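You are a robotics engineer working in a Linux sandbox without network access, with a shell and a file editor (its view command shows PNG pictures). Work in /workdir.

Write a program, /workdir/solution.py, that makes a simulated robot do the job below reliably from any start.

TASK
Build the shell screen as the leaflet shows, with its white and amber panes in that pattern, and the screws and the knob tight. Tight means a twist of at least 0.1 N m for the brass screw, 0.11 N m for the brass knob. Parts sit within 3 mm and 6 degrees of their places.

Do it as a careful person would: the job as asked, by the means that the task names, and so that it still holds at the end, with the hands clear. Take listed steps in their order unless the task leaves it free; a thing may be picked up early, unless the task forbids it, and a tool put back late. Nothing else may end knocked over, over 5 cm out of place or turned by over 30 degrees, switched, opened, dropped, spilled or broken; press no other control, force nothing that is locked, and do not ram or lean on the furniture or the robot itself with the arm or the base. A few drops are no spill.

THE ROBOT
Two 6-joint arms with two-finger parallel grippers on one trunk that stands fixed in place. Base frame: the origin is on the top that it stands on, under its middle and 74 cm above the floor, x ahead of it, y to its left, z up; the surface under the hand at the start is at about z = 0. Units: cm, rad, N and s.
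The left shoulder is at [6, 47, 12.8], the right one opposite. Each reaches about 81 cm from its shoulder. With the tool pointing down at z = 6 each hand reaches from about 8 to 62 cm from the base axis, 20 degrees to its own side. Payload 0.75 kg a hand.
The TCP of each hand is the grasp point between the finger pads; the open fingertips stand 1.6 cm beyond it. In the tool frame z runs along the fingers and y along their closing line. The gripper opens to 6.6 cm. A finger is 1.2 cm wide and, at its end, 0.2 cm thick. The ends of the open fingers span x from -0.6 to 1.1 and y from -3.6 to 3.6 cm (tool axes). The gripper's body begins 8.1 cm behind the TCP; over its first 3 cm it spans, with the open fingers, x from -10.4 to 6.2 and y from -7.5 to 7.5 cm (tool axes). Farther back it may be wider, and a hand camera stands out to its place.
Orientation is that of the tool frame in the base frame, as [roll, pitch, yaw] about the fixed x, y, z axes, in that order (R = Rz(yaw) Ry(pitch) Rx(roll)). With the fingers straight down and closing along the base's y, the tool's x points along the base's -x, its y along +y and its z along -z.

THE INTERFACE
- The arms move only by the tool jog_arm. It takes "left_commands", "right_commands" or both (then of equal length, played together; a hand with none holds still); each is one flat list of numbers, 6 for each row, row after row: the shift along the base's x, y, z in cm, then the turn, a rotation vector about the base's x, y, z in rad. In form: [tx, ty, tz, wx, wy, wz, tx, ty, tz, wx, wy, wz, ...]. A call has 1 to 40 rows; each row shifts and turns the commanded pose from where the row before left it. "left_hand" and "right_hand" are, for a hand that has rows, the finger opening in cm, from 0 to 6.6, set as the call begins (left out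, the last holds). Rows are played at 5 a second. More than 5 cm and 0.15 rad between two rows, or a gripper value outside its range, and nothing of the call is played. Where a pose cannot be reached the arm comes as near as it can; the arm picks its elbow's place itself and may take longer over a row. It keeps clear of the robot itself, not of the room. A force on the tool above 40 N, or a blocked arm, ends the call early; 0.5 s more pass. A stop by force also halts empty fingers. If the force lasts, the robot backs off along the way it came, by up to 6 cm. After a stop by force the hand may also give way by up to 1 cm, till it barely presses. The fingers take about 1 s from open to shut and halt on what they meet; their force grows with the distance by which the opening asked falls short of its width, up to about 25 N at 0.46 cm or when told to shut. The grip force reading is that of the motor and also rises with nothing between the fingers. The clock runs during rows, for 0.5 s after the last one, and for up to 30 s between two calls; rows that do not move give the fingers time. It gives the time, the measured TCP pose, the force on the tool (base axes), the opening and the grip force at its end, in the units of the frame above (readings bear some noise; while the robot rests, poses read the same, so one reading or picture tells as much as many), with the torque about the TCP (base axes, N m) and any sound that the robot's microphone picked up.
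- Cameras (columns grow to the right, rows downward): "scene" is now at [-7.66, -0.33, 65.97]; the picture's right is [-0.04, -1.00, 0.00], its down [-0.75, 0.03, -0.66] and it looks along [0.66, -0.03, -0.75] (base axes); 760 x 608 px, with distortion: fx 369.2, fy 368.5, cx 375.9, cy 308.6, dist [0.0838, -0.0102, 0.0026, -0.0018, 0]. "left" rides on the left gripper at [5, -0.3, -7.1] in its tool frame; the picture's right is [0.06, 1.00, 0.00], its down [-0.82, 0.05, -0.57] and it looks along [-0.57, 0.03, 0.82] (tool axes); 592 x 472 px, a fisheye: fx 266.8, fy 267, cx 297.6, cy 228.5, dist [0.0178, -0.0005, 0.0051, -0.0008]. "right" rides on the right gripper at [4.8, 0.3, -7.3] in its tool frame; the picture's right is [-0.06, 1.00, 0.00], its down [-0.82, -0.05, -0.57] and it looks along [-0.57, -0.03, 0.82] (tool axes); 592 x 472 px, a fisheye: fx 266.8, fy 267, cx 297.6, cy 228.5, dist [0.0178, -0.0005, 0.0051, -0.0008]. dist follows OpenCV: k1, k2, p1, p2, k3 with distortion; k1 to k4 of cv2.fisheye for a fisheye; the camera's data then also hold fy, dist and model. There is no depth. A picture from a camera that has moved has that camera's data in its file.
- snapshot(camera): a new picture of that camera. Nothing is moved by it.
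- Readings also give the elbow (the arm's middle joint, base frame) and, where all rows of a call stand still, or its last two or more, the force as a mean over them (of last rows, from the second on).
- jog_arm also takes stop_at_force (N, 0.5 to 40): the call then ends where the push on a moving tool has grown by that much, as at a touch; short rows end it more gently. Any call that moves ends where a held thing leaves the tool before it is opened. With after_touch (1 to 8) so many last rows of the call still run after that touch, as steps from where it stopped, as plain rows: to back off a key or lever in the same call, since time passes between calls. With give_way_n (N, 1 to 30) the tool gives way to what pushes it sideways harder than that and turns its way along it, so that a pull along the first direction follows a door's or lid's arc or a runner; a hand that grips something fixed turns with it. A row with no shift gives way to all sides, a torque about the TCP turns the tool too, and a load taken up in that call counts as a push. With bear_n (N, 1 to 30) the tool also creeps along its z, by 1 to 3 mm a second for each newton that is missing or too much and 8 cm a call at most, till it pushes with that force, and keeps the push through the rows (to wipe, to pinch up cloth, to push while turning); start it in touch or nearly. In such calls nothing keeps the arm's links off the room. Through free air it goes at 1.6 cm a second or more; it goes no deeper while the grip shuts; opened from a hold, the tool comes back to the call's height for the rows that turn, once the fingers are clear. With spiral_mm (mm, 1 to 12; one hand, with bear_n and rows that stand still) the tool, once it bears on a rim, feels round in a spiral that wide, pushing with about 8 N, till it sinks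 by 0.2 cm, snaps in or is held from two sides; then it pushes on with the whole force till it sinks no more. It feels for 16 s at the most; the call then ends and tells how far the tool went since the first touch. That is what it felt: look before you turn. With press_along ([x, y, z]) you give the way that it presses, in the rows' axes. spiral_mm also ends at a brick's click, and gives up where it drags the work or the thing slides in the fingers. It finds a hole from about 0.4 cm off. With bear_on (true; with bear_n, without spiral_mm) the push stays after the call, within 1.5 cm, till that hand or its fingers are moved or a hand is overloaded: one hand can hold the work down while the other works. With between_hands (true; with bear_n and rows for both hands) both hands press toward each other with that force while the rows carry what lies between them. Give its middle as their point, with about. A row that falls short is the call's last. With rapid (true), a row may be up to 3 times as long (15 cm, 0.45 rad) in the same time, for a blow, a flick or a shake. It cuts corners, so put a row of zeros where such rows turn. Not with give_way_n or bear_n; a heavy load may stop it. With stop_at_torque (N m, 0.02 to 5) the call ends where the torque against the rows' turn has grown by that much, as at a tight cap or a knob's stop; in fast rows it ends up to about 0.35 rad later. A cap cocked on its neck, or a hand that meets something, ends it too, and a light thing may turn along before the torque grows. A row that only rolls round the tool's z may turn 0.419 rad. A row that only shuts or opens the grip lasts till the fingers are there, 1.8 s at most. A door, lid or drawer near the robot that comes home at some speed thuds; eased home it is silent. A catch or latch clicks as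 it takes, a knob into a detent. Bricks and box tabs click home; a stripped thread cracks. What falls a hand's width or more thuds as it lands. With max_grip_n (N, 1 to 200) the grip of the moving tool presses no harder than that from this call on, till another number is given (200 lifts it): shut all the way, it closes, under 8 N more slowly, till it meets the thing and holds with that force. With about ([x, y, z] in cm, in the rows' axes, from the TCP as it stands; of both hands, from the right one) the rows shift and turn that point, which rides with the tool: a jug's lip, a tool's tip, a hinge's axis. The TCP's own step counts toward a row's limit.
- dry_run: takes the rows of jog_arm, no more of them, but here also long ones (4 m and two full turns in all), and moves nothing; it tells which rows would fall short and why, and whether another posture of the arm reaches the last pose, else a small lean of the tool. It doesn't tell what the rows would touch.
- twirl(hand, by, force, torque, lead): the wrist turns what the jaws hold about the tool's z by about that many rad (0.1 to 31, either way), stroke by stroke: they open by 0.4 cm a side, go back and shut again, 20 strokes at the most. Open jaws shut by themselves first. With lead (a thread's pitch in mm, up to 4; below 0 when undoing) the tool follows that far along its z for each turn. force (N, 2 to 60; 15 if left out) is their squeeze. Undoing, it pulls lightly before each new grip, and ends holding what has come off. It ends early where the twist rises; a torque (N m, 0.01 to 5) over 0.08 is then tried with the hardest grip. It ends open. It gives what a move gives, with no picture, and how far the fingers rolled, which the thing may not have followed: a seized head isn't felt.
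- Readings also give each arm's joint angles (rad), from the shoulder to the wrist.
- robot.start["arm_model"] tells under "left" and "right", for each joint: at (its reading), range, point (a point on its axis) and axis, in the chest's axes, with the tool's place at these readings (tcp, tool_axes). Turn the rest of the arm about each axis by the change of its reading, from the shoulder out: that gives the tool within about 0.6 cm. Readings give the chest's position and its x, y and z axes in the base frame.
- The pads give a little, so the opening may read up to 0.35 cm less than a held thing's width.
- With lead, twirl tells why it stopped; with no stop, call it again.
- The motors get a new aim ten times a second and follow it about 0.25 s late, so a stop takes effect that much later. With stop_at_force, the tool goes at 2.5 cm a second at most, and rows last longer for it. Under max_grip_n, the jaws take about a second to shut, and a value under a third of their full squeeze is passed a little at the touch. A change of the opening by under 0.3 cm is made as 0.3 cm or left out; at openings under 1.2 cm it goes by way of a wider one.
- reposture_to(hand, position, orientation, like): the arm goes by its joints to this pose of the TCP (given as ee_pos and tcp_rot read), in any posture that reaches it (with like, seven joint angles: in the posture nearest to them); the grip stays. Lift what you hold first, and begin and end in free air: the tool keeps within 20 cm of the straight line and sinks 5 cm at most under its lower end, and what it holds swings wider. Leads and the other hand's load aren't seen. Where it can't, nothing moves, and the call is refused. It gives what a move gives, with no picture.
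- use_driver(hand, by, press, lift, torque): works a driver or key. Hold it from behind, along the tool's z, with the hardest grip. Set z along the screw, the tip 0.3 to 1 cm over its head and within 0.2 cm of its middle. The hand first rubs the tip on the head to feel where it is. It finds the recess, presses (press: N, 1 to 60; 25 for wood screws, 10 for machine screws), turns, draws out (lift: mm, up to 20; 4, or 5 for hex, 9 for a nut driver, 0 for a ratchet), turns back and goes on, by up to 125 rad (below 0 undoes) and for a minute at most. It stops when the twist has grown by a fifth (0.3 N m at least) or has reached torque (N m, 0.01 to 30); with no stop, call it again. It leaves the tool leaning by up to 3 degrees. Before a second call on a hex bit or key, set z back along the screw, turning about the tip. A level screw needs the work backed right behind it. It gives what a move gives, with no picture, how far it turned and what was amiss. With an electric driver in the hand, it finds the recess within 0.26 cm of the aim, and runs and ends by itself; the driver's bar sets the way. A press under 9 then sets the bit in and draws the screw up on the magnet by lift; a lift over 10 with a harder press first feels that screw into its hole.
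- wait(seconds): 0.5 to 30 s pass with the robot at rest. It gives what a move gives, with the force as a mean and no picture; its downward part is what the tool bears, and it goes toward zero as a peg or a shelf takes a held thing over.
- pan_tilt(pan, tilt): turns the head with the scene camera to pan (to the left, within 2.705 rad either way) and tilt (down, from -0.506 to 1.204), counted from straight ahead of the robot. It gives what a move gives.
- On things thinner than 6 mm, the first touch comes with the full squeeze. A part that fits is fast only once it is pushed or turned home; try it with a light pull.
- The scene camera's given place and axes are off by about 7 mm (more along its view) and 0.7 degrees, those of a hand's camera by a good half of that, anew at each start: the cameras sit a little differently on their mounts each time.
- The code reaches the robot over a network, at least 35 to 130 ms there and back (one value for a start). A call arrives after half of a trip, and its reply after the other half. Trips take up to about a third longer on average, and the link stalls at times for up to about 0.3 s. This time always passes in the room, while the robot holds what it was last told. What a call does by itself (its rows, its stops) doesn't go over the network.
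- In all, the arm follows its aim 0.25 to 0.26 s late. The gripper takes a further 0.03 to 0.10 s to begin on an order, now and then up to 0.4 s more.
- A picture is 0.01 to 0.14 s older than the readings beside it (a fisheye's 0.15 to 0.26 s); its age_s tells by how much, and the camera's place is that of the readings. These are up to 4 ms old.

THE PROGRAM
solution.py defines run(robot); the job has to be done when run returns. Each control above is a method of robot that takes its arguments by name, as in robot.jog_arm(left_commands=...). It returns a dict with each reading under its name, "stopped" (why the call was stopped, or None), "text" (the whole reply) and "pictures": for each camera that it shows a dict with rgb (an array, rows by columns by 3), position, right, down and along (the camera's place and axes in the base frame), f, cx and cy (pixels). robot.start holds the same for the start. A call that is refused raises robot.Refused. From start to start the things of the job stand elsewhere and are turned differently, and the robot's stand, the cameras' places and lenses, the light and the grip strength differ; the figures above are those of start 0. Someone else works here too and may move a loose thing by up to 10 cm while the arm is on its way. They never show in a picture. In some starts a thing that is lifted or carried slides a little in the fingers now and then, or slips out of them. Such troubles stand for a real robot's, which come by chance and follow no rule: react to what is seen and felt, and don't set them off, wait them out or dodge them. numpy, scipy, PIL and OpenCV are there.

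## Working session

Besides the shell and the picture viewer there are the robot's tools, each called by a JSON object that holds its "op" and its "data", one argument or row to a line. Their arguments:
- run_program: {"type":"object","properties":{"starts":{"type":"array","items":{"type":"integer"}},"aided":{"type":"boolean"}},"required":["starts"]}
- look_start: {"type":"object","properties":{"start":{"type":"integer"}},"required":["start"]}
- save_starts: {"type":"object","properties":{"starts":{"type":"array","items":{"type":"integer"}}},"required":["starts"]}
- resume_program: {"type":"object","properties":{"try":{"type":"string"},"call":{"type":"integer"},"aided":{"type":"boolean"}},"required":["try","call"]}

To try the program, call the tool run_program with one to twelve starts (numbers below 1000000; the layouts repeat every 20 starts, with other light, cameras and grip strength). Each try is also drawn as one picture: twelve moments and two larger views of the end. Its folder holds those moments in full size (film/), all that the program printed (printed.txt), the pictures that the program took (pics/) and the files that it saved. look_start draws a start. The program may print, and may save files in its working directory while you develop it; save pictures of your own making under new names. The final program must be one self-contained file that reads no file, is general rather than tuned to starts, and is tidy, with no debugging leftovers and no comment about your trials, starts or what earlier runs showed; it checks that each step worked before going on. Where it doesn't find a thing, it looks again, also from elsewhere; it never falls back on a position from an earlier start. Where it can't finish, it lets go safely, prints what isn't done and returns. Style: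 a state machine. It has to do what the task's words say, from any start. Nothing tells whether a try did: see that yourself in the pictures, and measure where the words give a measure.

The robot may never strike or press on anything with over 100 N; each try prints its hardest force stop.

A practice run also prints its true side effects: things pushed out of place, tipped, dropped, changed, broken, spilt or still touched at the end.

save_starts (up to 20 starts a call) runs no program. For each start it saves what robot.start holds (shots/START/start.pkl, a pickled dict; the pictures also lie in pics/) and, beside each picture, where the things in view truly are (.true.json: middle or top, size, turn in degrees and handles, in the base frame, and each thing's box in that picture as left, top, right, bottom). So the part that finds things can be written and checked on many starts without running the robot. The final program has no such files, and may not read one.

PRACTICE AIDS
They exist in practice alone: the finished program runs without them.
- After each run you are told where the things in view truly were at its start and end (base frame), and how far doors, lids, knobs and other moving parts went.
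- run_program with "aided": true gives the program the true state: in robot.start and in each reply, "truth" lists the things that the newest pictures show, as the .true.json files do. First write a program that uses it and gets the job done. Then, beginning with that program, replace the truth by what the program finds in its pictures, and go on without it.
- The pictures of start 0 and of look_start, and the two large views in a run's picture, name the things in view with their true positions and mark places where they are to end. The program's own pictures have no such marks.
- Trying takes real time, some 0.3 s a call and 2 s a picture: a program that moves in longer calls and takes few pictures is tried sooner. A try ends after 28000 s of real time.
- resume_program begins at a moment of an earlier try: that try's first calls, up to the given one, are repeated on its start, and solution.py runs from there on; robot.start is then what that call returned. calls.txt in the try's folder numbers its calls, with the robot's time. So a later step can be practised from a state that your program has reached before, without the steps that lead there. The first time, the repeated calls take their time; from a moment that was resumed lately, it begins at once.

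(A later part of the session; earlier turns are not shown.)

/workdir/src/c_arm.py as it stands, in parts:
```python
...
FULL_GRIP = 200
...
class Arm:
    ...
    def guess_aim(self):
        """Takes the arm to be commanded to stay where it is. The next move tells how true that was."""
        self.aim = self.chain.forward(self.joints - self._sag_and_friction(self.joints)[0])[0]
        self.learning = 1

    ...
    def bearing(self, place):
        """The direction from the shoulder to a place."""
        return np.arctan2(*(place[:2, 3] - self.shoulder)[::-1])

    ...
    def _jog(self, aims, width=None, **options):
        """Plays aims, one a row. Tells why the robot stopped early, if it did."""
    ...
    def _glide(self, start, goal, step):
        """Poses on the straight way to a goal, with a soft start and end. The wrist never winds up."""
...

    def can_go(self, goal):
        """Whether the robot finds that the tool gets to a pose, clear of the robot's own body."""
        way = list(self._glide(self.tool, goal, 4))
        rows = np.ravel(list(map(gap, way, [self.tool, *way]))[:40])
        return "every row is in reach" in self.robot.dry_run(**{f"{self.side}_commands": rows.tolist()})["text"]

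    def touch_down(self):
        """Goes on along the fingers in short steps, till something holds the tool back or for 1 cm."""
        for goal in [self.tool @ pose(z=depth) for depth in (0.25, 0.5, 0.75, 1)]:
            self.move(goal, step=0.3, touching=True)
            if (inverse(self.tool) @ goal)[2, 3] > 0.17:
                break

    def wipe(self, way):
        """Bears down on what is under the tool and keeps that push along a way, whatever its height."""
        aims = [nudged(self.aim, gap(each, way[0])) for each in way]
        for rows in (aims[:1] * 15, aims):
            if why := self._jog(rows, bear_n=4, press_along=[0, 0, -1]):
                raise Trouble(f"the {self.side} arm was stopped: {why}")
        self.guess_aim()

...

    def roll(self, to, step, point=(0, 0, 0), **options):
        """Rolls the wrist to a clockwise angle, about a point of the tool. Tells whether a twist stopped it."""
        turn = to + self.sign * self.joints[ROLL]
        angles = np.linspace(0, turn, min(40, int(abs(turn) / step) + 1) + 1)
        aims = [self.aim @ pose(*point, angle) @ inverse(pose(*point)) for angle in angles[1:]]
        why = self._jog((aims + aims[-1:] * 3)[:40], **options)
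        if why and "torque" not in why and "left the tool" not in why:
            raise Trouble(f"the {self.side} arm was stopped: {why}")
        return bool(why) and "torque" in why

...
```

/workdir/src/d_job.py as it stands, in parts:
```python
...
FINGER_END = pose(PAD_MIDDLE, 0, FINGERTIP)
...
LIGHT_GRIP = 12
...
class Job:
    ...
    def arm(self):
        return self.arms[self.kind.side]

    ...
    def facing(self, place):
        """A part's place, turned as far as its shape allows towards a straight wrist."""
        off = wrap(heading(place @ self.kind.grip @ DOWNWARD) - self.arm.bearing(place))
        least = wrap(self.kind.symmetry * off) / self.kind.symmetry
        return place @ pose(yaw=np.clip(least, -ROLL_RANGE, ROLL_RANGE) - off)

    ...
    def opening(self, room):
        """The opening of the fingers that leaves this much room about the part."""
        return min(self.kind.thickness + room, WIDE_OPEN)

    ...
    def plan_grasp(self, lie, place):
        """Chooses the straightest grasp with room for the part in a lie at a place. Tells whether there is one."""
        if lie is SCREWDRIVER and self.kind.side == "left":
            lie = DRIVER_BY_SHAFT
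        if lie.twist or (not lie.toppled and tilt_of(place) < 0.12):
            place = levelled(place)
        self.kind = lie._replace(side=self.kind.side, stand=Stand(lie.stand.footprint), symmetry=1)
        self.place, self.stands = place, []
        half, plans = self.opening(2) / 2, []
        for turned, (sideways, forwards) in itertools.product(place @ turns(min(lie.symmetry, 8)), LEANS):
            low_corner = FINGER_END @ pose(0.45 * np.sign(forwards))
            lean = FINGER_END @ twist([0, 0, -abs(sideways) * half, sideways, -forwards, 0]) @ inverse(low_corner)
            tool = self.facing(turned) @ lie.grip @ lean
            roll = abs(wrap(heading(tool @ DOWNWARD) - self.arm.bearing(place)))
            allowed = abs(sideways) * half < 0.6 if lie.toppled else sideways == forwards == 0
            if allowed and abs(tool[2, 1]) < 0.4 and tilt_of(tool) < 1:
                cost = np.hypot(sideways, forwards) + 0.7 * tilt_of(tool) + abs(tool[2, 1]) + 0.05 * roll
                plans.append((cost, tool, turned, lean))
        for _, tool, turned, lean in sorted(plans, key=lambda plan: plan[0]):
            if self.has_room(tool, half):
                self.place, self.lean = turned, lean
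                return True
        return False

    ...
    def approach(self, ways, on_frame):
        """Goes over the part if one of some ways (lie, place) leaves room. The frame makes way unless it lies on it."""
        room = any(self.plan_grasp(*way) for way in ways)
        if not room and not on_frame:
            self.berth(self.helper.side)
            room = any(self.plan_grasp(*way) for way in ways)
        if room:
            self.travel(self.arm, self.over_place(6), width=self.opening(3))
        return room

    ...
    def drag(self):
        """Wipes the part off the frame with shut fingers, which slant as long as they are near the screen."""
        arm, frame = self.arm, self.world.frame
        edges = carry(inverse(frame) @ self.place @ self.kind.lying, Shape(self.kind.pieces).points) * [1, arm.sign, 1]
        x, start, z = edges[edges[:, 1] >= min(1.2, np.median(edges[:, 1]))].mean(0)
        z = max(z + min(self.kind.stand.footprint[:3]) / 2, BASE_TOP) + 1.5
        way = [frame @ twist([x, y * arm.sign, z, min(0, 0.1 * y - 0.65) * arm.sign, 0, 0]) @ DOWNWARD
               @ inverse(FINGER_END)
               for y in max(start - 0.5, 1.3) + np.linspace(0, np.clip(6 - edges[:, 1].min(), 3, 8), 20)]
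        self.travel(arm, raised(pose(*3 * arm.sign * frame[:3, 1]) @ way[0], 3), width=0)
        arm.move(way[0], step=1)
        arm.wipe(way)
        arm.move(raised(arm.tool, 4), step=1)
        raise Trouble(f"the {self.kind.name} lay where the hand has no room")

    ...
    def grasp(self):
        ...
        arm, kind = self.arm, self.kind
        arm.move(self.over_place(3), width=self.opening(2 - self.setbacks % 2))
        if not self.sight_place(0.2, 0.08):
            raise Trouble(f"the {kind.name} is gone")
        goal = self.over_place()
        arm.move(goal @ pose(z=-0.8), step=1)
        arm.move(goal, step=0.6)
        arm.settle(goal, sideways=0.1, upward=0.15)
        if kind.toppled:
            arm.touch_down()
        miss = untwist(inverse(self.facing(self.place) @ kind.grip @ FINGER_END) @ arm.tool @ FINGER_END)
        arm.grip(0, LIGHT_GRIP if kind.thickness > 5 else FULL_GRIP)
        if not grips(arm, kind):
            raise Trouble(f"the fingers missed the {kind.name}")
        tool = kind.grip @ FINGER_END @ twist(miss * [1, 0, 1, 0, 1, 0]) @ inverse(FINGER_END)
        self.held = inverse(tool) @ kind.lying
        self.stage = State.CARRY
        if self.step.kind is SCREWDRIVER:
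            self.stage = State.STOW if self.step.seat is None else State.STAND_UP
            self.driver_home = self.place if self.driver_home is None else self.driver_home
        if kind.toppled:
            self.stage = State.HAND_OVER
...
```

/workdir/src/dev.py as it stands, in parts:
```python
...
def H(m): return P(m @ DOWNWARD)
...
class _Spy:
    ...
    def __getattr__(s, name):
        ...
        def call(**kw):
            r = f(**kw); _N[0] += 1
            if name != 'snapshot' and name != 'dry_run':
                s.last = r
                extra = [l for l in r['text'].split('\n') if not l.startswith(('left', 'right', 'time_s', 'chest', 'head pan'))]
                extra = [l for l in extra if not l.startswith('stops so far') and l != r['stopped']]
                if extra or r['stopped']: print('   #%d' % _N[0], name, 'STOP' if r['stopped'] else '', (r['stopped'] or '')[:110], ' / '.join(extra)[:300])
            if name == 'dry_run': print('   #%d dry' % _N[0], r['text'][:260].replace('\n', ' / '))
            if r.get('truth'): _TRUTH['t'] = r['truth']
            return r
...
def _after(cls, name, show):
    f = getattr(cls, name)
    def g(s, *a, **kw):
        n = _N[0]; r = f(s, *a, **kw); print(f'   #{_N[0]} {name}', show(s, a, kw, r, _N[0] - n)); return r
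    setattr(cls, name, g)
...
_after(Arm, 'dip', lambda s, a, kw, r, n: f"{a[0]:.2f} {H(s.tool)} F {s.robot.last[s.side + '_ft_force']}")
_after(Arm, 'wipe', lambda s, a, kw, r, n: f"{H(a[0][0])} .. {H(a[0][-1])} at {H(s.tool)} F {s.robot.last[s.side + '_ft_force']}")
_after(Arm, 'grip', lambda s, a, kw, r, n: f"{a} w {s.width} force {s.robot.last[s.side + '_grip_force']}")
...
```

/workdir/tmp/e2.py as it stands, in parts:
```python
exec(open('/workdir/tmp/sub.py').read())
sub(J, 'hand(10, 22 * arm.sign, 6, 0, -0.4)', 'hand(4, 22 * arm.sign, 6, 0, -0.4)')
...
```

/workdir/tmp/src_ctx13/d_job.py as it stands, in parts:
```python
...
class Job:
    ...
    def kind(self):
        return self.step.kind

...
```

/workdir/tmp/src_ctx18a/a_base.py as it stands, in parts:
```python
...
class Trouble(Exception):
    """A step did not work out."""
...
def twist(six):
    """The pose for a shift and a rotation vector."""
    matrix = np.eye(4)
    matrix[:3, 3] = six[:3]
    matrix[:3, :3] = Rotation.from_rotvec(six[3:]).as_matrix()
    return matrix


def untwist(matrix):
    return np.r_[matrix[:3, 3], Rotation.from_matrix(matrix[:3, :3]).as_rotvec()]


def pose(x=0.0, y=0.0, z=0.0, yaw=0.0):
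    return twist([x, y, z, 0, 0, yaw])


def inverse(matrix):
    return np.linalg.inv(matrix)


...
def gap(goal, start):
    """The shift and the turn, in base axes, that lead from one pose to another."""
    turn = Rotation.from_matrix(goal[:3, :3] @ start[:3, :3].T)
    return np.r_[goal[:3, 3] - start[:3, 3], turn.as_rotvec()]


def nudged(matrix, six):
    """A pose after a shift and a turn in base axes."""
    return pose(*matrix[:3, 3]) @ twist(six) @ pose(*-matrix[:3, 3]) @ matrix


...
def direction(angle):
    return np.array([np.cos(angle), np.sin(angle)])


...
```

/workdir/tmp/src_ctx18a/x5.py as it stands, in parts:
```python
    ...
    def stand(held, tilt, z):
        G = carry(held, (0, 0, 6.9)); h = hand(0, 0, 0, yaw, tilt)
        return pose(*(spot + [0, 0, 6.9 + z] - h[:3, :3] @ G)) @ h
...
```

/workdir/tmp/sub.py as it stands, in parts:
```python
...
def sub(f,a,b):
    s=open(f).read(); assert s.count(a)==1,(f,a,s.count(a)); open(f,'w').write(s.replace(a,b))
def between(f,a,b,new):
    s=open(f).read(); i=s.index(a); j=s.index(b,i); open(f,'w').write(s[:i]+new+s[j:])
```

```bash
cd /workdir && sed -i "s/r\['text'\]\[:260\]/r['text'][:90]/" src/dev.py && ./build.py -r 053_start9 694 -x ../tmp/x14c.py
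```

```text
resume at search earlier 675 radial
```

{"op": "resume_program", "data": {
  "try": "053_start9",
  "call": 694,
  "aided": true
}}

```text
start 9: the program ran to its end; ended at 2879 s after 862 calls; force stops 0; side effects: none; picture: runs/056_start9/film.png
truly, at the start (base frame, cm): screen frame middle [37.0, -6.8, 8.4], turned 56.0 degrees; white pane middle [22.3, 25.8, 3.4], turned -90.0 degrees; amber pane middle [34.3, 25.8, 3.4], turned -90.0 degrees; white pane middle [26.3, 25.8, 3.4], turned -90.0 degrees; amber pane middle [38.3, 25.7, 3.4], turned -90.0 degrees; white pane middle [30.3, 25.8, 3.4], turned -90.0 degrees; amber pane middle [42.3, 25.7, 3.4], turned -90.0 degrees; grooved post middle [26.3, 14.8, 8.3], turned -90.0 degrees; grooved post middle [38.3, 14.7, 8.3], turned -90.0 degrees; cross bar middle [34.9, -34.9, 1.2], turned -88.0 degrees; cross bar middle [30.1, -34.7, 1.2], turned -97.0 degrees; cross bar middle [25.3, -34.6, 1.2], turned -90.0 degrees; top rail middle [33.1, -28.0, 1.9], turned -2.0 degrees; brass screw middle [42.3, -41.3, 1.4], turned -92.0 degrees; brass screw middle [42.2, -44.8, 1.4], turned -92.0 degrees; brass knob middle [41.9, -35.0, 1.8], turned -92.0 degrees
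truly, at the end (base frame, cm): screen frame middle [23.5, -3.1, 8.4], turned -14.0 degrees; white pane middle [17.0, -1.5, 6.0], turned 77.0 degrees; amber pane middle [30.0, -4.7, 13.6], turned -14.0 degrees; white pane middle [23.5, -3.1, 13.6], turned -14.0 degrees; amber pane middle [17.0, -1.5, 13.6], turned 76.0 degrees; white pane middle [30.0, -4.7, 6.0], turned -14.0 degrees; amber pane middle [23.5, -3.1, 6.0], turned -14.0 degrees; grooved post middle [20.3, -2.3, 8.9], turned 167.0 degrees; grooved post middle [26.7, -3.9, 8.9], turned 166.0 degrees; cross bar middle [30.0, -4.7, 9.8], turned 166.0 degrees; cross bar middle [23.5, -3.1, 9.8], turned 166.0 degrees; cross bar middle [17.0, -1.5, 9.8], turned 166.0 degrees; top rail middle [23.6, -3.1, 17.6], turned -14.0 degrees; brass screw middle [13.3, -0.6, 17.2], turned 77.0 degrees; brass knob middle [41.8, -35.1, 1.8], turned -92.0 degrees; stubby screwdriver middle [29.0, -42.7, 2.1], turned -2.0 degrees
.13 0.11 0.26|3.2 3.8 12.4]
   #1542 locate LOCATE spot [ 37.5  -10.75   1.  ] lie 1 0.89 (38.14,-10.76,-0.38|-4.4,-2.4,91.4) truth [([38.6, -10.8, 0.4], -154.0, 79), ([13.3, -0.6, 17.2], 77.0, 0)]
   #1543 dry every row is in reach
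   #1544 right -> (39.85,-13.23,7.94|16.9,-8.7,82.9) err [0.12 -0.03 0.06|-0.2 -0.5 0.3] F [-6.8, -4.8, -2.2] w 3.55 
   #1544 approach APPROACH ways 2 on_frame False -> True (37.92,-11.06,-0.16|0.0,0.0,81.6) lean [0.22 -0.46 -0.32|-17.2 8.6 0.0]
   #1545 fit 2 score 0.88 at (37.82,-10.90,-0.32|-0.1,-0.9,81.1) moved [0.14 0.13 -0.16|-0.1 -0.9 -0.5] sd [0.12 0.08 0.23|4.6 3.2 2.5]
   #1545 fit 2 score 0.49 at (37.85,-11.00,-0.07|0.4,-1.1,-108.9) moved [-0.05 -0.08 0.09|0.3 -1.2 -10.5] sd [0.15 0.11 0.27|4.6 3.0 2.1]
   #1545 fit 2 score 0.42 at (37.69,-11.37,-0.25|5.6,3.2,77.5) moved [-0.34 0.19 -0.09|5.7 3.0 -4.2] sd [0.15 0.08 0.29|1.8 2.6 14.7]
   #1545 best_lie 0 0.88 (37.82,-10.90,-0.32|-0.1,-0.9,81.1)
   #1546 dry every row is in reach
   #1547 right -> (39.73,-13.09,7.77|16.9,-8.7,82.4) err [0.07 0.04 -0.18|-0.4 -0.1 -0.0] F [-5.1, -3.9, -2.0] w 3.55 
   #1547 approach APPROACH ways 1 on_frame False -> True (37.82,-10.90,-0.32|0.0,0.0,81.1) lean [0.22 -0.46 -0.32|-17.2 8.6 0.0]
== #1547 t=2860 GRASP step 13 screw frame (22.72,-3.31,0.00|0.0,-0.0,-14.1)
   #1548 right -> (38.92,-12.54,4.94|16.9,-8.7,82.4) err [0.10 0.09 -0.09|-0.2 -0.3 -0.1] F [-3.1, -3.5, -1.5] w 2.57 
   #1549 fit 2 score 0.89 at (37.80,-10.88,-0.34|-0.0,-0.0,81.0) moved [0.03 0.02 -0.02|-0.0 -0.0 -0.1] sd [0.05 0.02 0.07|0.4 0.4 1.3]
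   #1550 right -> (38.31,-12.11,2.84|16.9,-8.7,82.3) err [0.04 0.20 -0.03|0.0 -0.1 -0.1] F [-1.2, 0.3, -0.3] w 2.57 
   #1551 right -> (38.09,-11.96,2.09|16.9,-8.7,82.3) err [-0.06 0.05 -0.04|0.1 -0.2 -0.0] F [-2.7, -2.0, -1.2] w 2.57 
   #1552 right -> (37.97,-11.87,1.81|16.7,-8.9,82.3) err [0.10 -0.01 0.18|0.1 -0.2 -0.3] F [-1.7, -1.8, 1.0] w 2.54 T
   #1553 grip (0, 200) w 0.0 force 16.8
GRASP: the fingers missed the screw
== #1553 t=2869 GIVE_UP step 13 screw frame (22.72,-3.31,0.00|0.0,-0.0,-14.1)
   #1554 grip (6.6,) w 6.47 force 0.0
   #1555 grip (1.5,) w 1.48 force 0.1
   #1556 right -> (22.00,-31.00,26.00|0.0,-0.0,34.4) err [-0.18 -0.17 -0.20|0.8 0.3 0.3] F [1.5, 1.2, 1.4] w 1.48 
== #1556 t=2879 FINISH step 13 screw frame (22.72,-3.31,0.00|0.0,-0.0,-14.1)
Not done: fit the screw, tighten a screw with the screwdriver, tighten a screw with the screwdriver, put back the screwdriver, fit the knob
calls 1556 real 2256
```

```bash
cd /workdir && grep -nE "^==.*(SEARCH|DRAG|HAND)|^[A-Z_]+:|DROPPED|APPROACH|heard" runs/056_start9/printed.txt | cut -c1-200 | head -48
```

```text
1:== #694 t=1494 SEARCH step 8 amber pane frame (24.08,2.79,0.00|0.0,0.0,3.6)
67:   #756 approach APPROACH ways 2 on_frame False -> True (5.98,33.10,0.08|-0.4,-1.9,71.0) lean [0.30 -0.25 -0.67|-8.6 -25.8 0.0]
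73:   #760 approach APPROACH ways 1 on_frame False -> True (5.84,32.84,0.18|-0.2,-0.1,-109.0) lean [0.00 0.00 0.00|0.0 0.0 0.0]
78:GRASP: the left arm fell short
83:== #767 t=1545 SEARCH step 8 amber pane frame (24.08,2.78,-0.00|0.0,0.0,3.6)
149:   #829 approach APPROACH ways 2 on_frame False -> True (5.98,33.10,0.02|-0.6,-1.6,71.0) lean [0.30 -0.25 -0.67|-8.6 -25.8 0.0]
155:   #833 approach APPROACH ways 1 on_frame False -> True (5.81,32.86,0.19|-0.3,-0.1,-109.1) lean [0.00 0.00 0.00|0.0 0.0 0.0]
160:GRASP: the left arm fell short
165:== #840 t=1596 SEARCH step 8 amber pane frame (24.08,2.78,-0.00|0.0,0.0,3.6)
231:   #902 approach APPROACH ways 1 on_frame False -> True (5.96,33.09,0.02|-0.6,-1.6,71.0) lean [0.30 -0.25 -0.67|-8.6 -25.8 0.0]
237:   #906 approach APPROACH ways 1 on_frame False -> True (5.79,32.83,0.16|-0.3,-0.2,-109.1) lean [0.00 0.00 0.00|0.0 0.0 0.0]
242:GRASP: the left arm fell short
247:== #913 t=1647 SEARCH step 8 amber pane frame (24.08,2.78,-0.00|0.0,0.0,3.6)
283:   #944 approach APPROACH ways 2 on_frame False -> True (5.98,33.08,0.13|0.2,1.6,-109.0) lean [0.22 0.23 -0.48|8.6 8.6 0.0]
308:   #966 approach APPROACH ways 1 on_frame False -> True (5.91,32.90,0.24|0.5,0.3,-109.1) lean [0.22 0.23 -0.48|8.6 8.6 0.0]
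320:GRASP: the fingers missed the amber pane
325:== #980 t=1702 SEARCH step 8 amber pane frame (24.09,2.78,-0.00|0.0,0.0,3.6)
344:   #994 approach APPROACH ways 2 on_frame False -> True (4.12,33.24,0.03|0.4,1.6,-108.5) lean [0.22 0.00 0.00|0.0 8.6 0.0]
350:   #997 approach APPROACH ways 1 on_frame False -> True (3.92,32.96,0.26|0.5,-0.4,-108.5) lean [0.00 0.00 0.00|0.0 0.0 0.0]
362:GRASP: the fingers missed the amber pane
367:== #1011 t=1755 SEARCH step 8 amber pane frame (24.09,2.79,0.00|0.0,-0.0,3.6)
386:   #1025 approach APPROACH ways 2 on_frame False -> True (6.28,32.56,0.02|0.1,1.8,-107.9) lean [0.22 0.00 0.00|0.0 8.6 0.0]
396:   #1032 approach APPROACH ways 1 on_frame False -> True (6.11,32.33,0.26|-0.1,-0.3,-108.1) lean [0.22 0.00 0.00|0.0 8.6 0.0]
435:== #1067 t=1859 HAND_OVER step 8 amber pane frame (23.03,-2.89,-0.00|0.0,0.0,-16.3)
643:   DROPPED 11 top rail -0.3 [([32.4, -27.8, 1.9], -5.0, 0)]
644:CARRY: dev drop
650:== #1228 t=2186 SEARCH step 11 top rail frame (23.23,-2.96,-0.00|0.0,0.0,-15.8)
664:   #1237 approach APPROACH ways 1 on_frame False -> True (31.49,-28.09,0.51|0.0,0.0,-5.3) lean [0.00 0.00 0.00|0.0 0.0 0.0]
671:   #1240 approach APPROACH ways 1 on_frame False -> True (31.36,-28.13,0.46|0.0,0.0,-5.2) lean [0.00 0.00 0.00|0.0 0.0 0.0]
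833:   #1355 jog_arm   heard: thud
836:   DROPPED 13 screw 0.95 [([38.3, -11.0, 0.4], -175.0, 79), ([13.3, -0.6, 17.2], 77.0, 0)]
837:CARRY: dev drop
843:== #1362 t=2495 SEARCH step 13 screw frame (22.73,-3.31,0.00|0.0,-0.0,-14.1)
857:   #1371 approach APPROACH ways 2 on_frame False -> True (37.67,-11.18,-0.36|0.0,0.0,81.4) lean [0.22 -0.46 -0.32|-17.2 8.6 0.0]
864:   #1374 approach APPROACH ways 1 on_frame False -> True (37.44,-10.94,-0.45|0.0,0.0,84.3) lean [0.22 -0.46 -0.32|-17.2 8.6 0.0]
874:GRASP: the fingers missed the screw
879:== #1386 t=2543 SEARCH step 13 screw frame (22.72,-3.31,0.00|0.0,-0.0,-14.1)
893:   #1395 approach APPROACH ways 2 on_frame False -> True (37.13,-11.21,-0.16|0.0,0.0,96.7) lean [0.04 0.00 -0.17|0.0 -17.2 0.0]
900:   #1398 approach APPROACH ways 1 on_frame False -> True (37.06,-10.93,-0.20|0.0,0.0,97.3) lean [0.04 0.00 -0.17|0.0 -17.2 0.0]
911:GRASP: the fingers missed the screw
916:== #1411 t=2592 SEARCH step 13 screw frame (22.73,-3.30,0.00|0.0,-0.0,-14.1)
930:   #1420 approach APPROACH ways 2 on_frame False -> True (37.29,-11.13,-0.18|0.0,0.0,97.1) lean [0.04 0.00 -0.17|0.0 -17.2 0.0]
937:   #1423 approach APPROACH ways 1 on_frame False -> True (37.22,-10.90,-0.20|0.0,0.0,96.9) lean [0.04 0.00 -0.17|0.0 -17.2 0.0]
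947:GRASP: the fingers missed the screw
952:== #1435 t=2640 SEARCH step 13 screw frame (22.72,-3.31,0.00|0.0,-0.0,-14.1)
966:   #1444 approach APPROACH ways 2 on_frame False -> True (37.56,-11.10,-0.36|0.0,0.0,96.4) lean [0.04 0.00 -0.17|0.0 -17.2 0.0]
973:   #1447 approach APPROACH ways 1 on_frame False -> True (37.44,-10.85,-0.20|0.0,0.0,94.9) lean [0.04 0.00 -0.17|0.0 -17.2 0.0]
987:GRASP: the fingers missed the screw
```

```bash
cd /workdir && sed -n '309,320p;351,362p;397,412p;865,874p;901,911p;974,987p' runs/056_start9/printed.txt | cut -c1-200; python3 tmp/fv.py 056_start9 1376 1400 1449 | tail -1
```

```text
== #966 t=1673 GRASP step 8 amber pane frame (24.08,2.78,-0.00|0.0,0.0,3.6)
   #967 left -> (6.31,32.11,5.80|-8.1,8.9,-109.7) err [-0.03 -0.08 -0.04|-0.0 -0.4 -0.0] F [-0.5, -2.4, -0.6] w 6.59 
   #968 fit 1 score 0.97 at (5.85,32.89,0.22|0.5,0.3,-109.2) moved [0.03 -0.06 -0.02|-0.1 -0.0 -0.1] sd [0.01 0.01 0.03|0.4 0.4 0.2]
   #969 left -> (6.07,32.53,3.63|-8.2,8.9,-109.8) err [0.04 -0.10 -0.11|0.2 0.0 0.5] F [0.3, -0.1, -2.8] w 6.59 
   #970 left -> (6.00,32.68,2.85|-8.2,8.9,-109.8) err [0.05 -0.09 -0.03|-0.1 -0.0 -0.1] F [1.0, -2.8, 0.9] w 6.59 
   #971 left -> (6.00,32.68,2.85|-8.2,8.9,-109.8) err [-0.05 -0.01 -0.06|0.0 -0.1 -0.1] F [-0.3, -1.4, -1.9] w 6.59 
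   #972 left -> (5.93,32.72,2.55|-8.1,8.9,-109.9) err [0.02 0.03 -0.01|-0.0 0.0 -0.0] F [-0.3, -0.8, 0.5] w 6.59 T
   #973 left -> (5.91,32.77,2.30|-8.1,8.9,-109.9) err [0.05 -0.07 0.09|-0.2 -0.1 -0.1] F [-0.9, -0.7, -1.7] w 6.59 T
   #974 left -> (5.89,32.82,2.06|-8.1,8.9,-109.9) err [0.01 -0.11 0.10|-0.2 -0.1 -0.1] F [-0.3, -0.2, -1.3] w 6.59 T
   #975 left -> (5.87,32.87,1.81|-8.1,8.9,-109.9) err [0.05 -0.19 0.31|-0.4 -0.2 0.2] F [-0.8, -0.2, 17.7] w 6.51 T
   #976 grip (0, 12) w 0.0 force 17.2
GRASP: the fingers missed the amber pane
== #997 t=1726 GRASP step 8 amber pane frame (24.09,2.78,-0.00|0.0,0.0,3.6)
   #998 left -> (3.78,32.67,5.41|0.5,-0.4,-108.5) err [-0.01 -0.04 0.02|-0.0 0.1 -0.1] F [1.3, -2.5, -1.7] w 6.59 
   #999 fit 1 score 0.96 at (3.92,33.02,0.27|0.4,-0.1,-108.6) moved [-0.06 -0.03 0.01|-0.1 0.3 -0.1] sd [0.01 0.01 0.02|0.4 0.3 0.2]
   #1000 left -> (3.79,32.70,3.22|0.4,-0.1,-108.6) err [0.01 -0.22 0.04|-0.3 -0.0 0.0] F [0.0, -2.2, 1.2] w 6.59 
   #1001 left -> (3.79,32.69,2.42|0.4,-0.1,-108.6) err [-0.05 -0.09 -0.05|-0.0 -0.1 -0.1] F [2.1, -1.0, 1.7] w 6.59 
   #1002 left -> (3.79,32.69,2.42|0.4,-0.1,-108.6) err [-0.10 -0.06 -0.06|-0.0 -0.1 -0.0] F [-0.4, -2.7, -1.2] w 6.59 
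   #1003 left -> (3.79,32.69,2.42|0.4,-0.1,-108.6) err [0.02 0.02 -0.01|0.2 0.2 0.2] F [0.2, 0.3, -1.0] w 6.59 
   #1004 left -> (3.81,32.71,2.16|0.2,0.0,-108.4) err [-0.03 -0.06 0.04|-0.1 0.0 0.0] F [0.5, 0.8, 2.1] w 6.59 T
   #1005 left -> (3.81,32.71,1.91|0.2,0.0,-108.4) err [-0.02 -0.13 0.04|-0.1 -0.1 0.1] F [1.5, -1.9, -2.6] w 6.59 T
   #1006 left -> (3.81,32.71,1.66|0.2,0.0,-108.4) err [-0.06 -0.14 0.27|-0.2 -0.1 0.1] F [2.4, 4.4, -0.1] w 6.59 T
   #1007 grip (0, 12) w 0.0 force 16.5
GRASP: the fingers missed the amber pane
== #1032 t=1780 GRASP step 8 amber pane frame (24.09,2.79,0.00|0.0,-0.0,3.6)
   #1033 left -> (5.95,31.80,5.38|-0.1,8.3,-108.1) err [-0.02 -0.18 0.00|-0.0 -0.1 0.0] F [-1.5, -0.9, -0.9] w 6.55 
   #1034 fit 1 score 0.96 at (6.10,32.34,0.25|-0.0,-0.3,-108.1) moved [-0.01 -0.01 -0.01|0.1 0.1 -0.1] sd [0.02 0.01 0.03|0.4 0.4 0.2]
   #1035 left -> (6.03,32.12,3.19|-0.0,8.3,-108.2) err [0.02 -0.17 -0.02|-0.1 0.1 -0.1] F [0.1, -3.3, 1.3] w 6.55 
   #1036 left -> (6.07,32.23,2.40|-0.0,8.3,-108.2) err [-0.01 -0.08 -0.05|-0.2 -0.2 -0.1] F [-0.3, 0.0, -2.1] w 6.55 
   #1037 left -> (6.07,32.19,2.10|0.2,8.2,-108.2) err [-0.03 0.03 0.03|0.0 0.1 -0.0] F [-0.6, -1.5, -1.9] w 6.55 T
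   #1038 left -> (6.08,32.22,1.85|0.2,8.2,-108.2) err [0.04 0.05 0.02|-0.0 0.1 0.1] F [0.3, -0.3, 1.6] w 6.55 T
   #1039 left -> (6.09,32.25,1.60|0.2,8.2,-108.2) err [0.01 0.00 0.09|-0.1 0.1 -0.1] F [0.4, 0.9, 10.5] w 6.55 T
   #1040 left -> (6.10,32.29,1.35|0.2,8.2,-108.2) err [-0.01 -0.06 0.33|-0.3 0.1 -0.8] F [1.5, 10.6, 24.5] w 6.55 T
   #1041 grip (0, 12) w 5.97 force 10.9
   #1042 left -> (5.86,32.27,5.70|0.0,8.0,-108.6) err [0.15 0.11 -0.08|0.3 0.0 0.6] F [-0.7, -1.0, -2.9] w 5.93 
   #1043 fit 1 score 0.96 at (6.94,35.31,4.26|89.9,0.0,-17.9) moved [-0.00 -0.06 -0.00|-0.2 0.1 0.1] sd [0.01 0.03 0.01|0.3 0.2 0.4]
   #1043 find_held held (-2.90,-0.00,-1.80|81.6,-0.0,90.2) 
== #1043 t=1799 PARK step 8 amber pane frame (24.09,2.79,0.00|0.0,-0.0,3.6)
   #1044 left -> (15.00,20.00,20.20|0.0,-0.0,-0.0) err [0.02 0.16 -0.01|-0.3 0.3 0.2] F [0.7, -3.5, -0.1] w 5.93 
   #1045 right -> (13.71,2.14,20.00|0.0,-0.0,3.6) err [0.11 0.02 -0.16|-0.0 0.7 0.1] F [-0.1, 1.2, -0.2] w 4.99 
== #1374 t=2519 GRASP step 13 screw frame (22.73,-3.31,0.00|0.0,-0.0,-14.1)
   #1375 right -> (38.63,-12.51,4.81|16.9,-8.7,85.6) err [0.20 0.12 0.16|-0.0 -0.2 0.0] F [1.6, 0.9, -0.2] w 1.6 
   #1376 fit 2 score 0.89 at (37.44,-10.94,-0.47|-0.0,0.0,85.1) moved [0.00 -0.00 -0.02|-0.0 0.0 0.7] sd [0.05 0.02 0.07|0.4 0.4 1.1]
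   #1377 right -> (38.04,-12.14,2.71|16.9,-8.7,86.3) err [-0.04 -0.10 0.01|0.0 0.1 -0.1] F [-7.3, -7.0, -2.4] w 1.6 
   #1378 right -> (37.81,-12.01,1.95|16.9,-8.7,86.3) err [0.18 0.05 0.03|0.1 -0.2 -0.1] F [-0.1, 0.6, -1.5] w 1.6 
   #1379 right -> (37.81,-12.01,1.95|16.9,-8.7,86.3) err [0.01 0.06 0.04|-0.2 -0.0 -0.1] F [-2.8, -3.2, -2.1] w 1.6 
   #1380 right -> (37.76,-11.91,1.76|16.9,-8.6,86.2) err [0.08 0.01 0.11|0.0 -0.2 -0.0] F [6.3, 4.0, 4.3] w 1.56 T
   #1381 right -> (37.69,-11.87,1.52|16.9,-8.6,86.2) err [0.14 -0.03 0.35|0.0 -0.2 -0.1] F [1.4, -1.4, 3.6] w 1.56 T
   #1382 grip (0, 200) w 0.0 force 17.2
GRASP: the fingers missed the screw
== #1398 t=2567 GRASP step 13 screw frame (22.72,-3.31,0.00|0.0,-0.0,-14.1)
   #1399 right -> (37.38,-13.42,4.61|0.0,-34.4,97.3) err [0.11 -0.02 -0.13|0.1 -0.4 0.1] F [5.1, 2.5, -0.1] w 2.61 
   #1400 fit 2 score 0.96 at (37.02,-10.85,-0.20|-0.0,0.1,96.9) moved [0.08 0.03 0.00|-0.0 0.1 -0.4] sd [0.08 0.01 0.06|0.4 0.4 0.9]
   #1401 right -> (37.18,-12.11,2.80|-0.0,-34.3,96.9) err [-0.16 -0.04 -0.26|-0.4 0.2 0.0] F [-5.5, -3.3, -2.3] w 2.61 
   #1402 right -> (37.12,-11.66,2.13|-0.0,-34.3,96.9) err [-0.11 0.09 0.08|0.2 -0.0 0.3] F [1.2, 1.5, -1.7] w 2.61 
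   #1403 right -> (37.12,-11.66,2.13|-0.0,-34.3,96.9) err [0.05 0.03 0.08|0.1 -0.2 -0.1] F [0.9, 1.5, -1.8] w 2.61 
   #1404 right -> (37.16,-11.49,2.01|-0.3,-34.4,96.9) err [0.00 -0.06 0.01|-0.1 0.2 -0.2] F [-0.6, -0.1, -0.8] w 2.61 T
   #1405 right -> (37.14,-11.35,1.80|-0.3,-34.4,96.9) err [-0.12 -0.05 0.05|-0.2 0.3 0.0] F [0.7, -0.5, -1.3] w 2.61 T
   #1406 right -> (37.13,-11.21,1.60|-0.3,-34.4,96.9) err [0.07 -0.05 0.23|-0.0 -0.0 -0.3] F [-1.9, -1.0, 0.1] w 2.61 T
   #1407 grip (0, 200) w 0.97 force 22.1
GRASP: the fingers missed the screw
== #1447 t=2664 GRASP step 13 screw frame (22.72,-3.31,0.00|0.0,-0.0,-14.1)
   #1448 right -> (37.66,-13.34,4.60|0.0,-34.4,94.9) err [-0.18 -0.08 0.02|-0.3 -0.1 -0.1] F [-3.7, -3.0, -3.5] w 2.57 
   #1449 fit 2 score 0.95 at (37.46,-10.79,-0.21|-0.0,0.0,94.4) moved [0.05 -0.02 -0.01|-0.0 0.0 -0.5] sd [0.08 0.01 0.06|0.4 0.4 1.0]
   #1450 right -> (37.56,-12.05,2.78|-0.0,-34.3,94.4) err [0.06 -0.10 0.01|0.2 -0.0 0.2] F [-2.9, -2.2, -0.6] w 2.57 
   #1451 right -> (37.52,-11.60,2.12|-0.0,-34.3,94.4) err [0.05 -0.04 -0.17|-0.2 0.3 -0.0] F [-3.1, -2.6, -2.1] w 2.57 
   #1452 right -> (37.52,-11.60,2.12|-0.0,-34.3,94.4) err [0.05 0.14 0.09|0.2 -0.2 0.1] F [0.6, 0.8, -2.0] w 2.57 
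   #1453 right -> (37.52,-11.60,2.12|-0.0,-34.3,94.4) err [-0.12 -0.03 -0.12|-0.2 0.1 0.1] F [-0.8, -1.6, -1.0] w 2.57 
   #1454 right -> (37.52,-11.60,2.12|-0.0,-34.3,94.4) err [0.06 0.14 0.05|0.2 0.0 -0.3] F [3.6, 1.7, 0.1] w 2.57 
   #1455 right -> (37.52,-11.60,2.12|-0.0,-34.3,94.4) err [0.04 0.08 0.02|-0.0 -0.1 0.0] F [3.2, 2.3, -0.9] w 2.57 
   #1456 right -> (37.55,-11.39,1.93|-0.1,-34.3,94.5) err [0.07 0.07 -0.08|0.1 -0.2 0.1] F [6.5, 3.9, -0.6] w 2.57 T
   #1457 right -> (37.54,-11.25,1.73|-0.1,-34.3,94.5) err [0.14 0.01 0.11|0.2 -0.5 0.1] F [3.4, 4.2, -0.3] w 2.57 T
   #1458 right -> (37.53,-11.11,1.52|-0.1,-34.3,94.5) err [0.09 -0.05 0.30|0.3 -0.2 -0.2] F [3.2, 1.5, 1.3] w 2.57 T
   #1459 grip (0, 200) w 0.97 force 22.3
GRASP: the fingers missed the screw
```

View /workdir/tmp/a.png

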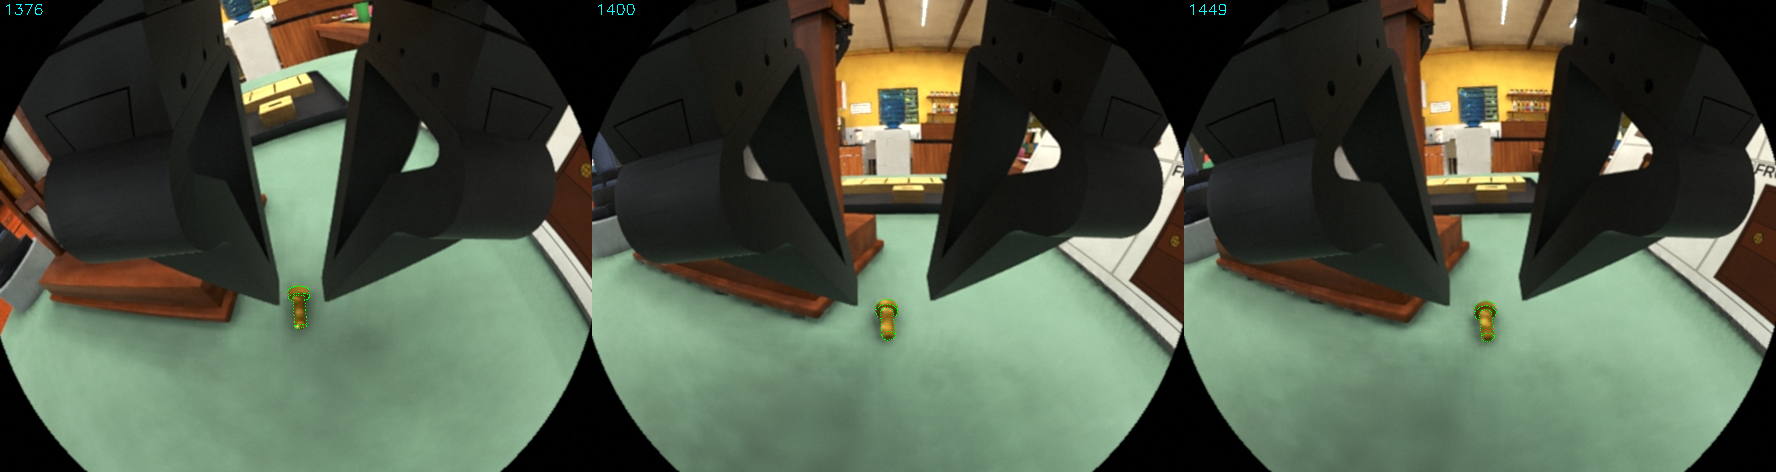

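```bash
cd /workdir
python3 - <<'E'
exec(open('/workdir/tmp/sub.py').read())
between(C,"    def can_go(self, goal):","    def roll(self",'''    def can_go(self, goal):
        """Whether the robot finds that the tool gets to a pose, well clear of the robot's own body."""
        way = list(self._glide(self.tool, pose(*-0.8 * direction(self.bearing(goal)), -1) @ goal, 4))
        rows = np.ravel(list(map(gap, way, [self.tool, *way]))[:40])
        return "every row is in reach" in self.robot.dry_run(**{f"{self.side}_commands": rows.tolist()})["text"]

    def bear_down(self, force, way, **options):
        """Goes down till it pushes with a force, and keeps that push along a way, whatever its height."""
        aims = [nudged(self.aim, gap(each, way[0])) for each in way]
        for rows, more in ((aims[:1] * 15, {}), (aims, options)):
            if why := self._jog(rows, bear_n=force, press_along=[0, 0, -1], **more):
                raise Trouble(f"the {self.side} arm was stopped: {why}")
        self.guess_aim()

    def grip(self, width, force=FULL_GRIP):
        self._jog([self.aim] * 7, width, max_grip_n=force)

''')
sub(J,"arm.wipe(way)","arm.bear_down(4, way)")
sub(J,'''        if kind.toppled:
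            arm.touch_down()
        miss = untwist(inverse(self.facing(self.place) @ kind.grip @ FINGER_END) @ arm.tool @ FINGER_END)
        arm.grip(0, LIGHT_GRIP if kind.thickness > 5 else FULL_GRIP)
''','''        if kind.toppled:
            arm.bear_down(2, [goal] * 8, width=0, max_grip_n=LIGHT_GRIP if kind.thickness > 5 else FULL_GRIP)
        miss = untwist(inverse(self.facing(self.place) @ kind.grip @ FINGER_END) @ arm.tool @ FINGER_END)
        if not kind.toppled:
            arm.grip(0)
''')
sub(J,'''            low_corner = FINGER_END @ pose(0.45 * np.sign(forwards))
            lean = FINGER_END @ twist([0, 0, -abs(sideways) * half, sideways, -forwards, 0]) @ inverse(low_corner)
''','''            contact = FINGER_END @ pose(0.45 * np.sign(forwards) * (height < 0.5))
            lean = FINGER_END @ twist([0, 0, -abs(sideways) * half, sideways, -forwards, 0]) @ inverse(contact)
''')
sub(J,"allowed = abs(sideways) * half < 0.6 if lie.toppled","allowed = abs(sideways) * half < 0.36 * height if lie.toppled")
sub(J,"half, plans = self.opening(2) / 2, []","half, height, plans = self.opening(2) / 2, lie.stand.footprint.height, []")
sub(J,'''        """Chooses the straightest grasp with room for the part in a lie at a place. Tells whether there is one."""
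''','''        """Chooses the straightest grasp with room for the part in a lie at a place. Tells whether there is one.

        Leaning fingers touch a thin part with their low corners only, so these go to its middle.
        """
''')
sub(J,"        if not room and not on_frame:\n","        if not on_frame and not (room and np.allclose(self.lean, np.eye(4))):\n")
s=open('src/dev.py').read()
s=s.replace("_after(Arm, 'wipe', lambda s, a, kw, r, n: f\"{H(a[0][0])} .. {H(a[0][-1])} at {H(s.tool)} F","_after(Arm, 'bear_down', lambda s, a, kw, r, n: f\"{H(a[1][0])} .. {H(a[1][-1])} at {H(s.tool)} w {s.width} F")
open('src/dev.py','w').write(s)
E
cat src/x14.py > tmp/x14c.py; echo '_PLAN = {14: 0.6, 17: 0.5}' >> tmp/x14c.py; ./build.py -r 056_start9 1362 -x ../tmp/x14c.py
```

```text
resume at search earlier 1341 radial
```

{"op": "resume_program", "data": {
  "try": "056_start9",
  "call": 1362,
  "aided": true
}}

```text
start 9: the program ran to its end; ended at 3691 s after 527 calls; force stops 0; side effects: none; picture: runs/057_start9/film.png
truly, at the start (base frame, cm): screen frame middle [37.0, -6.8, 8.4], turned 56.0 degrees; white pane middle [22.3, 25.8, 3.4], turned -90.0 degrees; amber pane middle [34.3, 25.8, 3.4], turned -90.0 degrees; white pane middle [26.3, 25.8, 3.4], turned -90.0 degrees; amber pane middle [38.3, 25.7, 3.4], turned -90.0 degrees; white pane middle [30.3, 25.8, 3.4], turned -90.0 degrees; amber pane middle [42.3, 25.7, 3.4], turned -90.0 degrees; grooved post middle [26.3, 14.8, 8.3], turned -90.0 degrees; grooved post middle [38.3, 14.7, 8.3], turned -90.0 degrees; cross bar middle [34.9, -34.9, 1.2], turned -88.0 degrees; cross bar middle [30.1, -34.7, 1.2], turned -97.0 degrees; cross bar middle [25.3, -34.6, 1.2],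 turned -90.0 degrees; top rail middle [33.1, -28.0, 1.9], turned -2.0 degrees; brass screw middle [42.3, -41.3, 1.4], turned -92.0 degrees; brass screw middle [42.2, -44.8, 1.4], turned -92.0 degrees; brass knob middle [41.9, -35.0, 1.8], turned -92.0 degrees
truly, at the end (base frame, cm): screen frame middle [24.2, -2.4, 8.4], turned -12.0 degrees; white pane middle [17.6, -1.1, 6.0], turned -101.0 degrees; amber pane middle [30.8, -3.8, 13.6], turned -12.0 degrees; white pane middle [24.2, -2.4, 13.6], turned -12.0 degrees; amber pane middle [17.7, -1.1, 13.6], turned -102.0 degrees; white pane middle [30.8, -3.8, 6.0], turned -11.0 degrees; amber pane middle [24.2, -2.4, 6.0], turned -12.0 degrees; grooved post middle [20.9, -1.7, 8.9], turned 168.0 degrees; grooved post middle [27.5, -3.1, 8.9], turned 168.0 degrees; cross bar middle [30.7, -3.8, 9.8], turned 169.0 degrees; cross bar middle [24.2, -2.4, 9.8], turned 168.0 degrees; cross bar middle [17.7, -1.1, 9.8], turned 168.0 degrees; top rail middle [24.2, -2.4, 17.6], turned -12.0 degrees; brass screw middle [34.5, -4.5, 17.2], turned 27.0 degrees; brass screw middle [13.8, -0.3, 17.2], turned 51.0 degrees; brass knob middle [24.2, -2.4, 19.2], turned -167.0 degrees
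,-0.4,-125.8) F [-1.6, -2.8, 2.7]
   #1872 roll (2.85, 0.2) {'stop_at_torque': 0.14} -> False at 2.84 Tz 0.035 (23.58,-2.66,20.01|0.1,-0.4,-92.4) w 2.5 
   #1873 grip (4.0600000000000005,) w 4.1 force 0.0
   #1874 dip -0.40 (23.53,-2.54,20.35|0.2,0.2,-92.8) F [3.6, 8.9, 4.0]
   #1875 roll (-2.85, 0.4) {} -> False at -2.84 Tz -0.063 (23.50,-2.63,20.29|0.1,0.1,-126.6) w 4.1 [([34.5, -4.5, 17.2], 27.0, 0), ([13.8, -0.3, 17.2], 51.0, 0), ([24.2, -2.4, 19.2], -42.0, 0)]
   #1876 fit 34 score 0.74 at (23.59,-2.50,0.02|-0.0,-0.0,-12.1) moved [0.01 0.00 0.01|0.0 -0.0 -0.0] sd [0.02 0.01 0.02|0.0 0.1 0.0]
   #1877 right -> (23.52,-2.57,20.14|0.0,-0.0,-126.6) err [-0.03 -0.05 0.18|0.1 -0.0 0.1] F [-2.2, -4.2, -4.3] w 4.1 
   #1878 right -> (23.52,-2.57,20.14|0.0,-0.0,-126.6) err [0.01 0.04 0.13|0.2 -0.1 0.5] F [1.9, 2.9, 0.9] w 4.1 
   #1879 right -> (23.52,-2.57,20.14|0.0,-0.0,-126.6) err [0.02 -0.06 0.09|-0.0 -0.2 0.1] F [-1.9, -6.3, -5.2] w 4.1 
   #1880 grip (0,) w 2.54 force 22.4
   #1881 dip 0.60 (23.54,-2.61,20.24|0.1,-0.0,-126.5) F [-1.3, -2.2, 1.4]
   #1882 jog_arm STOP stopped in row 12 (right hand): the torque grew by the amount asked; the commanded pose is now the measured on 
   #1882 roll (2.85, 0.2) {'stop_at_torque': 0.14} -> True at -0.70 Tz -0.115 (23.54,-2.48,20.21|-0.2,-0.3,110.7) w 2.54 
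   #1883 jog_arm STOP stopped in row 3 (right hand): the torque grew by the amount asked; the commanded pose is now the measured one 
   #1883 roll (2.85, 0.1) {'stop_at_torque': 0.14} -> True at -0.66 Tz -0.149 (23.54,-2.48,20.22|-0.1,-0.2,108.5) w 2.54 
   #1884 grip (4.0600000000000005,) w 4.02 force 0.0
   #1885 dip -0.40 (23.51,-2.65,20.50|-0.3,-0.4,109.3) F [-1.9, -4.7, -2.6]
   #1886 right -> (23.51,-2.65,23.50|-0.3,-0.4,109.3) err [-0.02 -0.07 -0.21|-0.3 0.2 -0.1] F [-4.9, -11.2, -7.8] w 4.02 
== #1886 t=3680 CHECK step 17 knob frame (23.58,-2.51,0.01|-0.1,0.0,-12.1)
   #1887 right -> (23.68,-2.51,23.44|-0.1,0.0,-12.1) err [0.06 0.09 -0.48|0.7 0.2 0.6] F [5.0, 13.2, 7.1] w 4.02 
   #1888 fit 34 score 0.90 at (23.52,-2.56,-0.05|-0.1,0.0,-12.1) moved [-0.04 -0.06 -0.06|-0.1 0.0 -0.0] sd [0.04 0.01 0.02|0.0 0.1 0.0]
   #1888 fit KNOB score 1.00 at (23.57,-2.53,17.79|-0.1,0.0,-12.2) moved [0.01 0.00 -0.05|-0.0 0.0 -0.0] sd [0.05 0.02 0.10|0.5 1.1 0.6]
   #1889 right -> (22.00,-31.00,26.00|0.0,-0.0,34.4) err [0.00 0.05 -0.04|0.3 0.1 0.1] F [1.9, 2.9, 2.6] w 4.02 
== #1889 t=3691 FINISH step 18 knob frame (23.55,-2.55,0.01|-0.1,0.0,-12.1)
calls 1889 real 3410
```

```bash
cd /workdir; grep -nE "^==.*(SEARCH|DRAG|HAND)|^[A-Z_]+:|DROPPED|APPROACH|heard|bear_down" runs/057_start9/printed.txt | cut -c1-220 | head -48
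```

```text
1:== #1362 t=2495 SEARCH step 13 screw frame (22.73,-3.31,0.00|0.0,-0.0,-14.1)
39:   #1395 approach APPROACH ways 2 on_frame False -> True (37.63,-11.20,-0.27|0.0,0.0,82.7) lean [0.00 0.00 0.00|0.0 0.0 0.0]
46:   #1398 approach APPROACH ways 1 on_frame False -> True (37.58,-11.00,-0.25|0.0,0.0,84.0) lean [0.00 0.00 0.00|0.0 0.0 0.0]
52:   #1404 bear_down (37.48,-11.72,1.92|-0.0,-17.2,83.9) .. (37.48,-11.72,1.92|-0.0,-17.2,83.9) at (37.56,-11.33,1.72|-0.6,-18.1,84.5) w 0.35 F [0.4, 1.5, 5.5]
56:== #1406 t=2589 HAND_OVER step 13 screw frame (23.46,3.05,0.00|-0.0,0.0,4.3)
231:   #1537 jog_arm   heard: thud
234:   DROPPED 14 screwdriver 0.6 [([-2.1, -21.6, 1.6], -135.0, 64)]
235:STAND_UP: dev drop
241:== #1544 t=2917 SEARCH step 14 screwdriver frame (23.34,-2.59,-0.00|0.0,-0.0,-12.1)
251:   #1553 approach APPROACH ways 2 on_frame False -> True (-1.32,-19.77,-0.21|0.0,0.0,-130.7) lean [0.00 0.00 0.00|0.0 0.0 0.0]
257:   #1556 approach APPROACH ways 1 on_frame False -> True (-1.46,-19.85,0.08|0.0,0.0,-129.6) lean [0.00 0.00 0.00|0.0 0.0 0.0]
458:TIGHTEN: the screwdriver has tilted in the fingers
566:   #1771 jog_arm   heard: thud
569:   DROPPED 17 knob 0.5 [([21.8, -19.6, 1.4], -114.0, 0)]
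570:CARRY: dev drop
576:== #1778 t=3440 SEARCH step 17 knob frame (23.37,-2.60,-0.00|0.0,-0.0,-12.0)
590:   #1787 approach APPROACH ways 1 on_frame False -> True (21.28,-19.84,-0.13|0.0,0.0,40.5) lean [0.00 0.00 0.00|0.0 0.0 0.0]
603:   #1790 approach APPROACH ways 1 on_frame False -> True (21.12,-19.78,-0.11|0.0,0.0,40.6) lean [0.00 0.00 0.00|0.0 0.0 0.0]
```

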